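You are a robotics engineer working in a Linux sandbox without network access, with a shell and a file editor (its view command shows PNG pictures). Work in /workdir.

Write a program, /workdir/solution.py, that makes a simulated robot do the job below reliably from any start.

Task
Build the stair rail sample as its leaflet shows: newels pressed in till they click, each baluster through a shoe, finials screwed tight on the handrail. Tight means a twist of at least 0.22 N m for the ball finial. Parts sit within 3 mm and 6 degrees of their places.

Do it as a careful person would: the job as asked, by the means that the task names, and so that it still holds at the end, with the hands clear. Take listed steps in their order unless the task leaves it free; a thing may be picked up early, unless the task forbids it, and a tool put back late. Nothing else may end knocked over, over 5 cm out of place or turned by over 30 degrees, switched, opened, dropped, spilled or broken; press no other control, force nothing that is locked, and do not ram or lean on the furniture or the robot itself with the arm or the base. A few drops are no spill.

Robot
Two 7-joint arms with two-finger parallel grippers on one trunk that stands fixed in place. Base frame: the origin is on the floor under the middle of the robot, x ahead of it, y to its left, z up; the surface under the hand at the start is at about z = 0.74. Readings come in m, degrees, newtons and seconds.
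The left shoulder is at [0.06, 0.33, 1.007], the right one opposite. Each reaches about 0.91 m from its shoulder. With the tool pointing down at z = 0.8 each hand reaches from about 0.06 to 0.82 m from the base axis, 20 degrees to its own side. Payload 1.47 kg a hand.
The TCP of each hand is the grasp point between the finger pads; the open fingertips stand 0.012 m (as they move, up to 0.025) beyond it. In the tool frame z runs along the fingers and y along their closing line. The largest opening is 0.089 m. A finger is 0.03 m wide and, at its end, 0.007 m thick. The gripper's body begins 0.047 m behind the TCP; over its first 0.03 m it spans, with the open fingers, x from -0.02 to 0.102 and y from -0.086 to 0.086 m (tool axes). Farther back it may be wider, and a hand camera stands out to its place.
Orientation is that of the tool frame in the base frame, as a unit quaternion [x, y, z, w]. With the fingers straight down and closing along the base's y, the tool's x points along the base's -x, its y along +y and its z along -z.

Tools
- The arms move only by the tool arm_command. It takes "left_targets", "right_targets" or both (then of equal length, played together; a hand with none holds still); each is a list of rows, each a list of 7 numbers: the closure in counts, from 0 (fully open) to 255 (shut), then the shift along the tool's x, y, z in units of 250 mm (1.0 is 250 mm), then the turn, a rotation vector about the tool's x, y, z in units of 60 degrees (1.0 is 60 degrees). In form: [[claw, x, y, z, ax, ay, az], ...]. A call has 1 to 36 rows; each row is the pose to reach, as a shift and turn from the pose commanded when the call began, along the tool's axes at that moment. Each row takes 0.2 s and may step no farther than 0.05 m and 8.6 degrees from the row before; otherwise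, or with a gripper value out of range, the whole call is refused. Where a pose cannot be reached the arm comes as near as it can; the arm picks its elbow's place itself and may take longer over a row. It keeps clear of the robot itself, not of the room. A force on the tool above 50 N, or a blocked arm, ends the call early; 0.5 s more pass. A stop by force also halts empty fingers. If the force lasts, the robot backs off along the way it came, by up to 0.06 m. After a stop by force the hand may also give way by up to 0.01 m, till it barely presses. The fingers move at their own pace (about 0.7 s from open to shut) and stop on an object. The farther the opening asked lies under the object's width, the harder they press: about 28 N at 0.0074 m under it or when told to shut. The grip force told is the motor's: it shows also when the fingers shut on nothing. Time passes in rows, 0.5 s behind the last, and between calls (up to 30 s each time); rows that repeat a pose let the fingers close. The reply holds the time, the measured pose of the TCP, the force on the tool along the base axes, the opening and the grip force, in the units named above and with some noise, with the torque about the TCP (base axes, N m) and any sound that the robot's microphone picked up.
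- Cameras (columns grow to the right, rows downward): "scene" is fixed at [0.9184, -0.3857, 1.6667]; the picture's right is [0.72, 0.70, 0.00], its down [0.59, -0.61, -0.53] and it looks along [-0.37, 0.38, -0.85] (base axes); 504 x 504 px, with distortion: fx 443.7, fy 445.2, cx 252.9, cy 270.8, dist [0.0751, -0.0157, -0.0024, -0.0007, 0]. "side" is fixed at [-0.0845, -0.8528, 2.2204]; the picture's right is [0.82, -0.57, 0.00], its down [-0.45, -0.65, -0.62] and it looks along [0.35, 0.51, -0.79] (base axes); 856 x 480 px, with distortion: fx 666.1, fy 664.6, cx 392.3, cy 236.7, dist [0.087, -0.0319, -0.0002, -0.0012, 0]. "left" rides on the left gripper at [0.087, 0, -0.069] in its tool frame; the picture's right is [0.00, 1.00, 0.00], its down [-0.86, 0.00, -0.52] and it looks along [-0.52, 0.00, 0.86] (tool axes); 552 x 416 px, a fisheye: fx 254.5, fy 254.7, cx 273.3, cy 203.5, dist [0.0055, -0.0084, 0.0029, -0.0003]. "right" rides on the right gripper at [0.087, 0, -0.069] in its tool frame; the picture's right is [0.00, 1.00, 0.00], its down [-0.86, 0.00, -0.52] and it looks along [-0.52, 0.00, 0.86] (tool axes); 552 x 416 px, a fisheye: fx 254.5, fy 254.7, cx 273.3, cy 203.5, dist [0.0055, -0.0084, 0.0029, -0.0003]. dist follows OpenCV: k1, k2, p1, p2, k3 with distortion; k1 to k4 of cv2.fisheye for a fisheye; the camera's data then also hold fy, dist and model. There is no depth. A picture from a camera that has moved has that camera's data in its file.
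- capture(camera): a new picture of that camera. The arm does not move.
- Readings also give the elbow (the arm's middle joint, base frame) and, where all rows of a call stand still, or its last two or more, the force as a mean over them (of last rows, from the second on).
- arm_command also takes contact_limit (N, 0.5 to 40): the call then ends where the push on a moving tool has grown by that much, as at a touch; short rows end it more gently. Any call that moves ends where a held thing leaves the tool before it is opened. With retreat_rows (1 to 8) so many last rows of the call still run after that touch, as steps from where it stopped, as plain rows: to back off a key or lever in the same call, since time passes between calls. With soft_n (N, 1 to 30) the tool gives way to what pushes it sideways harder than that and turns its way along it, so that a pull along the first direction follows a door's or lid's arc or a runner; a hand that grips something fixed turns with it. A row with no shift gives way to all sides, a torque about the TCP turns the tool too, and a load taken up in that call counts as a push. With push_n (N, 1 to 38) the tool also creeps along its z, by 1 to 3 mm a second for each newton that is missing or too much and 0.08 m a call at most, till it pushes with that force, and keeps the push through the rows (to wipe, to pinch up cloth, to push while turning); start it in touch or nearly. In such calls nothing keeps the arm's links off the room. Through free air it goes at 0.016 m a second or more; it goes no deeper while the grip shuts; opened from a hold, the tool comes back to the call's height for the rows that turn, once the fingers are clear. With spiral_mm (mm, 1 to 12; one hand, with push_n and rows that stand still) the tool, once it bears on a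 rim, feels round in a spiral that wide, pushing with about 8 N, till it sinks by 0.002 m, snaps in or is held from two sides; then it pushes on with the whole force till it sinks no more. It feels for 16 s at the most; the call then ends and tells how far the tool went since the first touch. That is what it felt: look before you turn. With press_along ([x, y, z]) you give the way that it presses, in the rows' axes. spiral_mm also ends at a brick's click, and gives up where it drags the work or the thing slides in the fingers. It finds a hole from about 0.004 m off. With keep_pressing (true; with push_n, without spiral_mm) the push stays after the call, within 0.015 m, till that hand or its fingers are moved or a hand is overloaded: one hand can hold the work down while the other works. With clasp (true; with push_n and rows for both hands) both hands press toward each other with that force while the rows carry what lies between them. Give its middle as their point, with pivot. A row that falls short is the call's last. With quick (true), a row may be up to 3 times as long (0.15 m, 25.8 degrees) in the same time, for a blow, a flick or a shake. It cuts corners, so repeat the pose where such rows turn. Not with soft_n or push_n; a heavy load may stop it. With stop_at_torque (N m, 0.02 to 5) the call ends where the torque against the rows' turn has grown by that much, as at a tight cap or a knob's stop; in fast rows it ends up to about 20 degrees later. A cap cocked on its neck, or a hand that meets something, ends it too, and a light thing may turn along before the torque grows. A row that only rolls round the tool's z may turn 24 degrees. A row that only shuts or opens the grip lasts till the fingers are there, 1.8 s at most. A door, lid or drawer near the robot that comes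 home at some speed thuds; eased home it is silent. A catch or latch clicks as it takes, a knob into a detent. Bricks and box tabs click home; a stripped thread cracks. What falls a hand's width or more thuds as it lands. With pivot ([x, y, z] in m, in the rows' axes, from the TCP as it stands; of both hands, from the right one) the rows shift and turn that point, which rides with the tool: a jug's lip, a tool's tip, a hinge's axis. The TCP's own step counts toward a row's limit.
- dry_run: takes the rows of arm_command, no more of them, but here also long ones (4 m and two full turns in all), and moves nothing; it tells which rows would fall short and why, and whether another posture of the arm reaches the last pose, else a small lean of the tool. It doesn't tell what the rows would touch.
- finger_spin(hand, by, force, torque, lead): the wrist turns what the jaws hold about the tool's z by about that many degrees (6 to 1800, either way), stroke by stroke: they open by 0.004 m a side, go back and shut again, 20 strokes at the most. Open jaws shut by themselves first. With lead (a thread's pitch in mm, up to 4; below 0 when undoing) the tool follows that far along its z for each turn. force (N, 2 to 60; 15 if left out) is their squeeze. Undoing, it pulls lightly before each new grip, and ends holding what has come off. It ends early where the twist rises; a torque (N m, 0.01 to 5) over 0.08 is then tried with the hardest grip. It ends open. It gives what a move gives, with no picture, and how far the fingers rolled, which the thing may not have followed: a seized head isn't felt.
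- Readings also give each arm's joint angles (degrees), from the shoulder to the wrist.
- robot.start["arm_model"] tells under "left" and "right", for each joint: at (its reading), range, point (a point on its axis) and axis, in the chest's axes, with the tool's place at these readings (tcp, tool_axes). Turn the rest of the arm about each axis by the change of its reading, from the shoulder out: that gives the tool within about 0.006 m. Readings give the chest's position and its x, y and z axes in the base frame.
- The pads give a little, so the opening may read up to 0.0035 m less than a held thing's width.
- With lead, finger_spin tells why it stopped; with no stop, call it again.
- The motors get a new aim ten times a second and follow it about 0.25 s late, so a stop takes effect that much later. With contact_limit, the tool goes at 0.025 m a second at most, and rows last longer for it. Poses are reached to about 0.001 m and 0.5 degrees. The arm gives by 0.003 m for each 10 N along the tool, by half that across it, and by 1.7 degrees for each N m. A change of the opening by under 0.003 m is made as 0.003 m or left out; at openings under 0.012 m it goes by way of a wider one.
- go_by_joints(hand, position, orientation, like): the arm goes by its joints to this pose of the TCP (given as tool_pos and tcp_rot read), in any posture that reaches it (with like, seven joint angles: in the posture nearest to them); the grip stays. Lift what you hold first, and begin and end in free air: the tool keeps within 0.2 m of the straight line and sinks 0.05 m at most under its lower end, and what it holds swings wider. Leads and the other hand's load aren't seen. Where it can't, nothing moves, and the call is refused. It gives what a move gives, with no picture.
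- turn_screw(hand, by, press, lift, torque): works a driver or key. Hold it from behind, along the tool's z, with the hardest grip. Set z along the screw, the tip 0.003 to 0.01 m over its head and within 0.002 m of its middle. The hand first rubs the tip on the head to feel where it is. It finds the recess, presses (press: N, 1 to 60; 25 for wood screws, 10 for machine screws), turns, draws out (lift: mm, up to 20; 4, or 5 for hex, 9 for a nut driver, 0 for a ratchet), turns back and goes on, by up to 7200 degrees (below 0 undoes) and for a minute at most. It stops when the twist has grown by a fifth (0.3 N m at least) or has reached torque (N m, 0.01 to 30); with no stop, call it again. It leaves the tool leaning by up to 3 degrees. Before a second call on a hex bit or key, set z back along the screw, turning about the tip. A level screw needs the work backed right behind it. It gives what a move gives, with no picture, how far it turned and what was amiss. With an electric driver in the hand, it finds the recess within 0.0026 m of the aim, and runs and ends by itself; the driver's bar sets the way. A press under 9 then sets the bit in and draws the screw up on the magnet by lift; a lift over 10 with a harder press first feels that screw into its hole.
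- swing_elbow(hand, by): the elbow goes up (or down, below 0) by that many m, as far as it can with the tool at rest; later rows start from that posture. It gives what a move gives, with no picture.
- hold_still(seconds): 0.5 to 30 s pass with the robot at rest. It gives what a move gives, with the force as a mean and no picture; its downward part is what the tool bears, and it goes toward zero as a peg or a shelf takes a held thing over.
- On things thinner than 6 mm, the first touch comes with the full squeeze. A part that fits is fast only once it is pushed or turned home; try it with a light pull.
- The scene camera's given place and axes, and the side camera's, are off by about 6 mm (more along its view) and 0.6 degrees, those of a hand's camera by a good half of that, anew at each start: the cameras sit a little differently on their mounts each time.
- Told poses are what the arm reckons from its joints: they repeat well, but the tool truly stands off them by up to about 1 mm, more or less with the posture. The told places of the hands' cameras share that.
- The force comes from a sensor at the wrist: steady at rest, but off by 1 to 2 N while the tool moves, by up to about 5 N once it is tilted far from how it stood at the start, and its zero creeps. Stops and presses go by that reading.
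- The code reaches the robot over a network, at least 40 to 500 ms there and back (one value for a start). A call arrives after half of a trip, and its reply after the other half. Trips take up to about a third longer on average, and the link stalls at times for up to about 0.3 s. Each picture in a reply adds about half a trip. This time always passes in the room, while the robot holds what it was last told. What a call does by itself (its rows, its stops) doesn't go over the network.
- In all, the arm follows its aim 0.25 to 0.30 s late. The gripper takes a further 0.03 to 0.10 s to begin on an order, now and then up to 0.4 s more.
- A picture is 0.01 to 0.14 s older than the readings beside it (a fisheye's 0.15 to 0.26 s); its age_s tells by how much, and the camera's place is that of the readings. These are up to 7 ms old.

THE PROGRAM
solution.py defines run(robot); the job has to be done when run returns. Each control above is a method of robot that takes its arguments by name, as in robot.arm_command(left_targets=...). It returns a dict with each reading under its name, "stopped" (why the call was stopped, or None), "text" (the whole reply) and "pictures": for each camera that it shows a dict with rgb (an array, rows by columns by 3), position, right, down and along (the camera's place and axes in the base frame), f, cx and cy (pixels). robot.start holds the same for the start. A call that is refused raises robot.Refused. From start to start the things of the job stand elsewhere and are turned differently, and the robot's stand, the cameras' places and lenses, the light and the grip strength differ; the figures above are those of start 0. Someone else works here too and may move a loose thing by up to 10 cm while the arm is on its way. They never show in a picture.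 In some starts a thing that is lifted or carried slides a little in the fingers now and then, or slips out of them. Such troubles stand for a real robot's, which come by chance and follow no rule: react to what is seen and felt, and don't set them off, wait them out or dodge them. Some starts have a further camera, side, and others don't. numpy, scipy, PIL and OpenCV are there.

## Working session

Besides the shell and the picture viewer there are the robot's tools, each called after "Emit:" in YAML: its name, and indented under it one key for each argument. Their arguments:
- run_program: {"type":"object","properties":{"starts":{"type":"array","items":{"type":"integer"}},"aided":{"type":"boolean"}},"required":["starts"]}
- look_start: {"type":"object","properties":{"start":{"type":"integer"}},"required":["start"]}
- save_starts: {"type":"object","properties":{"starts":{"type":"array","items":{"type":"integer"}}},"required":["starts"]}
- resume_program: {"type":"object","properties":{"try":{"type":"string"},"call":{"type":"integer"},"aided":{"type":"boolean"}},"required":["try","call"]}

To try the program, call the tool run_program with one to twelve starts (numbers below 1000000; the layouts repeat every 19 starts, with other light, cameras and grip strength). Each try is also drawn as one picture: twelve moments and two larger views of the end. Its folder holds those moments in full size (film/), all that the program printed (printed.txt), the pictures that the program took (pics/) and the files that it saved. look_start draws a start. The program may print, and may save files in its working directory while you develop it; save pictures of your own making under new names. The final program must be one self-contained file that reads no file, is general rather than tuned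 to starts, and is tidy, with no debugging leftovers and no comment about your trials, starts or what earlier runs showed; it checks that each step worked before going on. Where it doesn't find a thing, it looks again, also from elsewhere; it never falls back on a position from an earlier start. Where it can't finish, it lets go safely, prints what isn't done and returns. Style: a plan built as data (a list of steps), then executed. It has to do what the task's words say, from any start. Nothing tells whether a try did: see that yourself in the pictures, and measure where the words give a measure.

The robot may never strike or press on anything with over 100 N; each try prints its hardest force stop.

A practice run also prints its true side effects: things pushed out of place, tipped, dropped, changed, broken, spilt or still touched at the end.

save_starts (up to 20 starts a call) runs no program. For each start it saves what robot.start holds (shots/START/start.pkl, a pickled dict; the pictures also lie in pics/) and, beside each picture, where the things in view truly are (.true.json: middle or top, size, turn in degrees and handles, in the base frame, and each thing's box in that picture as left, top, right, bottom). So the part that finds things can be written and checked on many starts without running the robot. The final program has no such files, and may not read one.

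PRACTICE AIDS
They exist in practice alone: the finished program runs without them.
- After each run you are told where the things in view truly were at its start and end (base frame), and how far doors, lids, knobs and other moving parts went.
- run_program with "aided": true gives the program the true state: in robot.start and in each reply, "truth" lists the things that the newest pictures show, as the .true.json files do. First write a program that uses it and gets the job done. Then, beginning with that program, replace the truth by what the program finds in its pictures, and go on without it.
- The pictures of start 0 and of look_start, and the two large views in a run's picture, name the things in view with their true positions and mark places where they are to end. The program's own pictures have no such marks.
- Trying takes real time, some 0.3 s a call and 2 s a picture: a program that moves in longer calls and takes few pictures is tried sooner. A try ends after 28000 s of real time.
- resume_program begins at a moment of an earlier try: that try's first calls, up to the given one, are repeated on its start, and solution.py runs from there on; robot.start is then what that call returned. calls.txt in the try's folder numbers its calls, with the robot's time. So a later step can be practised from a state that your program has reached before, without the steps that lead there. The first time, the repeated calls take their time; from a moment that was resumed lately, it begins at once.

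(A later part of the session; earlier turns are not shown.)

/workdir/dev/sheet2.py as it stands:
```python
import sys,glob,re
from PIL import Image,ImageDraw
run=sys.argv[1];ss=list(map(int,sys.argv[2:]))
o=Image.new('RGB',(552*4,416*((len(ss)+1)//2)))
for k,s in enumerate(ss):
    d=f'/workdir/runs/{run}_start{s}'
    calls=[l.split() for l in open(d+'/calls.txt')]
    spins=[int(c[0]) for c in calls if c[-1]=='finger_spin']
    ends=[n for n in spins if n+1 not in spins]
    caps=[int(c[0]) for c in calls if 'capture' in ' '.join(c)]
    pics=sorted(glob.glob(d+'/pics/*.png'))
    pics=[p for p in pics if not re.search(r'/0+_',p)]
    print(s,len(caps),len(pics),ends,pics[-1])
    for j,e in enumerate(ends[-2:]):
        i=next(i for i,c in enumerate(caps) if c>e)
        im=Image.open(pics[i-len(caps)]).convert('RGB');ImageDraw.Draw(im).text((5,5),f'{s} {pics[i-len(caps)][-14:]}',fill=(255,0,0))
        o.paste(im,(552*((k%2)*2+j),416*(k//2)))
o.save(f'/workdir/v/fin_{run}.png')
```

View /workdir/v/sheet_026_0.png

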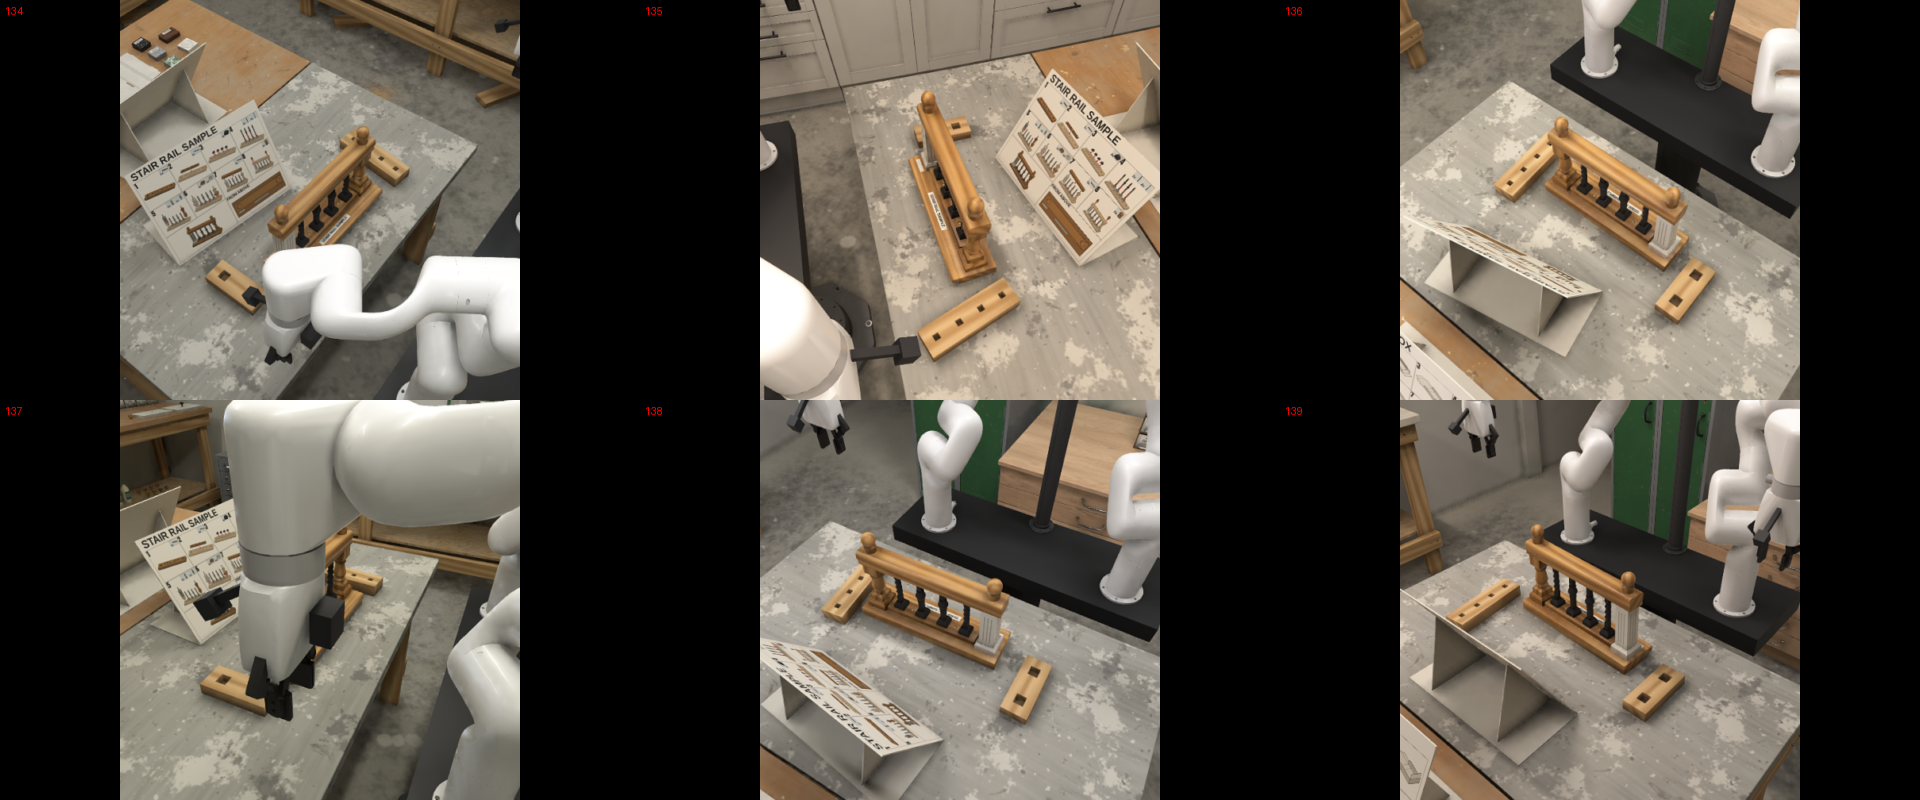

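View /workdir/v/sheet_026_1.png

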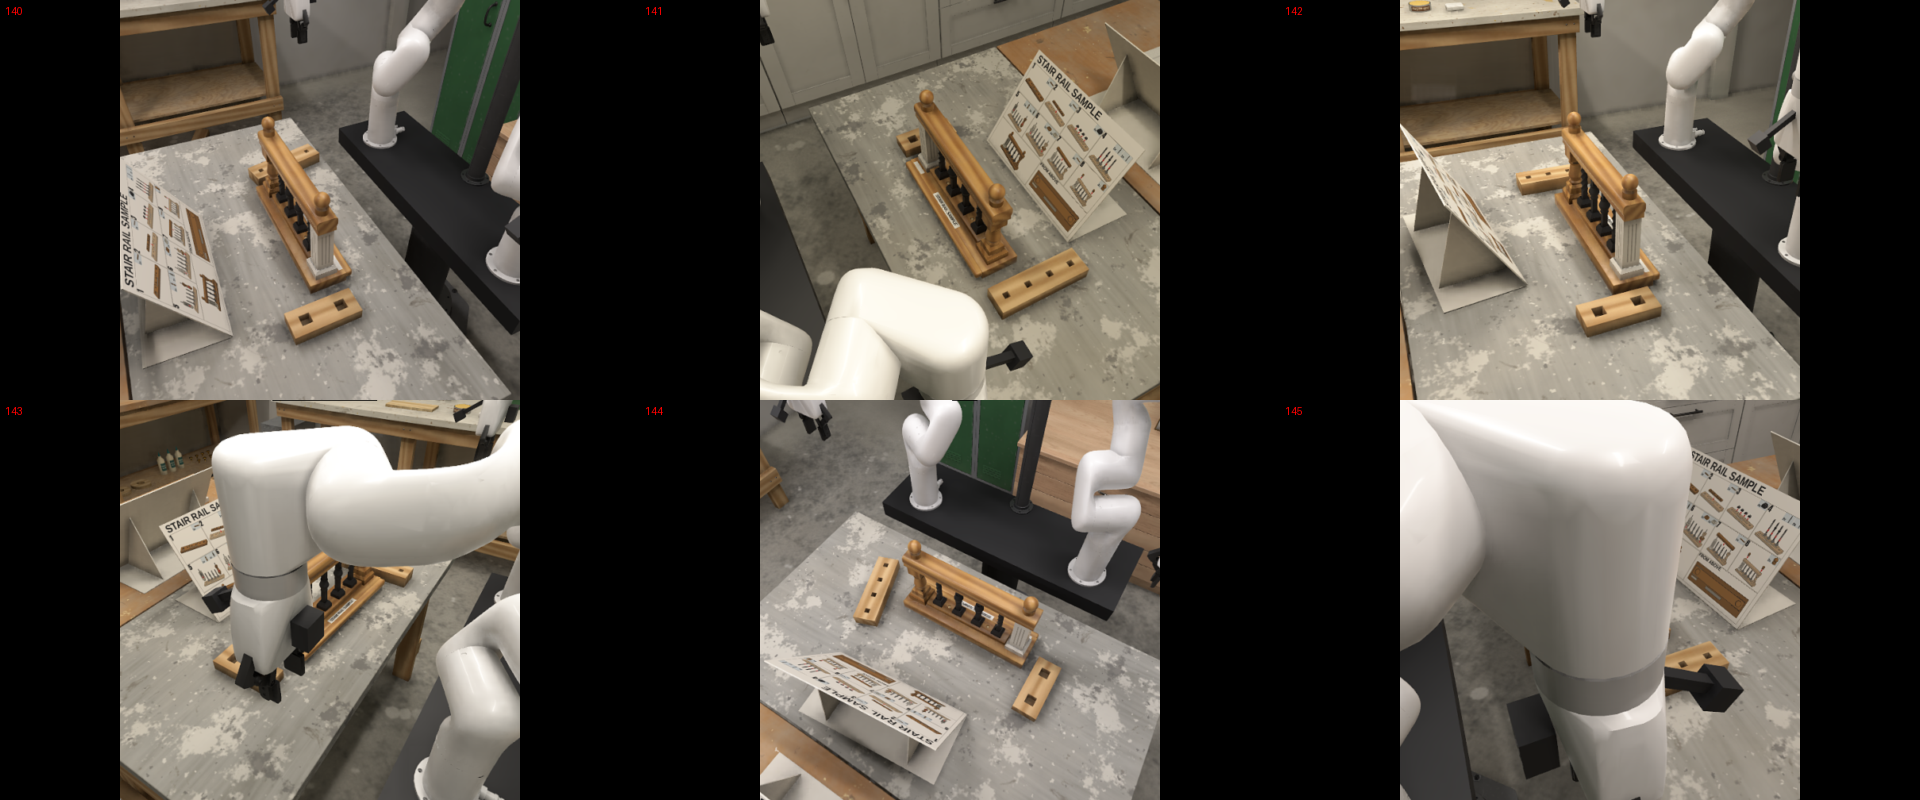

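```bash
cd /workdir; python3 dev/sheet2.py 026 137 143 145 136; cmp solution.py runs/026_start145/solution.py && cmp solution.py runs/025_start122/solution.py && echo same; grep -n "^import\|^from" solution.py; grep -c "print(" solution.py; grep -l "slipped\|slid" runs/02[56]_start*/printed.txt | wc -l;  grep -l "slipped" runs/02[56]_start*/printed.txt | wc -l; grep -l "not where" runs/02[56]_start*/printed.txt | wc -l; cat runs/02[56]_start*/printed.txt | grep -c slipped; head -20 solution.py
```

```text
137 97 97 [484, 510] /workdir/runs/026_start137/pics/570_right.png
143 118 118 [574, 600] /workdir/runs/026_start143/pics/661_right.png
145 106 106 [543, 569] /workdir/runs/026_start145/pics/632_right.png
136 170 170 [759, 786] /workdir/runs/026_start136/pics/853_left.png
same
7:import itertools
8:from collections import Counter, defaultdict, namedtuple
10:import cv2
11:import numpy as np
12:from scipy.optimize import least_squares
13:from scipy.sparse.csgraph import dijkstra
14:from scipy.spatial.transform import Rotation
3
7
7
5
11
"""Builds the stair rail sample with two arms and the cameras on their hands.

The hands survey the table, calibrate their cameras on it and fit edge models to the parts. The plan
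is a list of steps; each step looks again, moves one part along a checked path and verifies the result.
Lengths are in metres (part drawings in millimetres), angles in degrees, poses are 4 x 4 matrices.
"""
import itertools
from collections import Counter, defaultdict, namedtuple

import cv2
import numpy as np
from scipy.optimize import least_squares
from scipy.sparse.csgraph import dijkstra
from scipy.spatial.transform import Rotation

MM = 0.001
TABLE = 0.74
HANDS = ("left", "right")
```

View /workdir/v/fin_026.png

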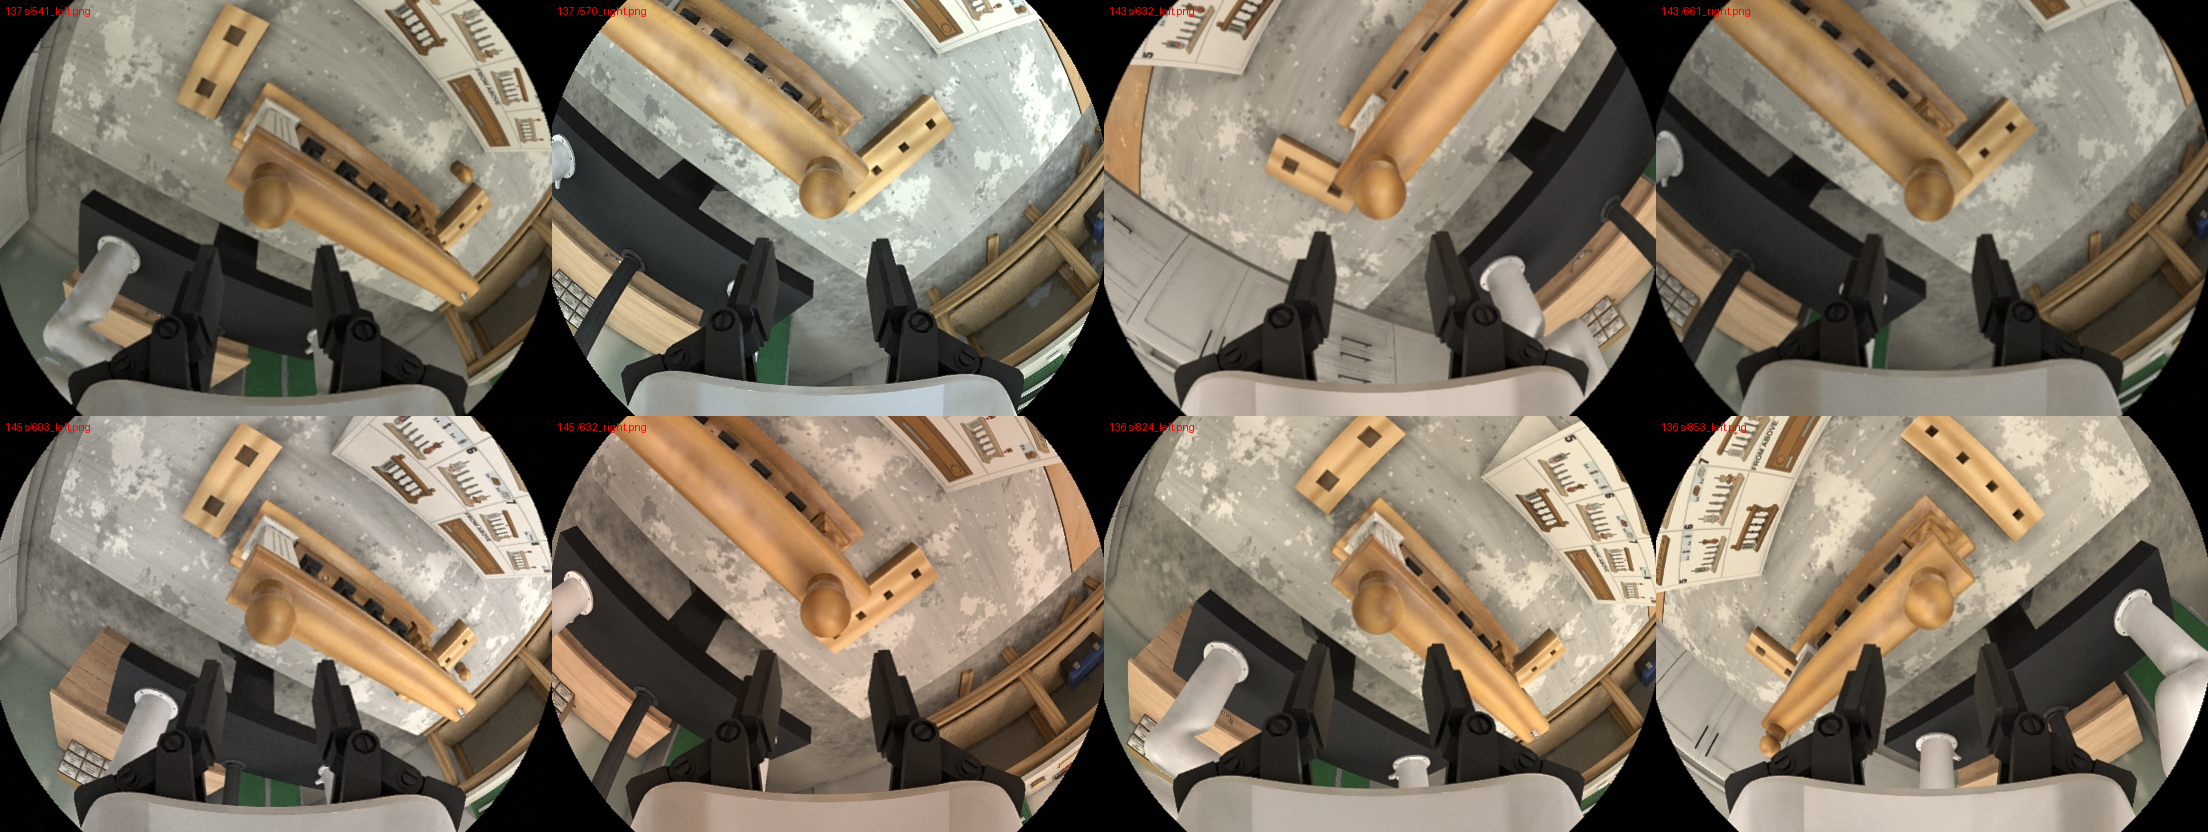

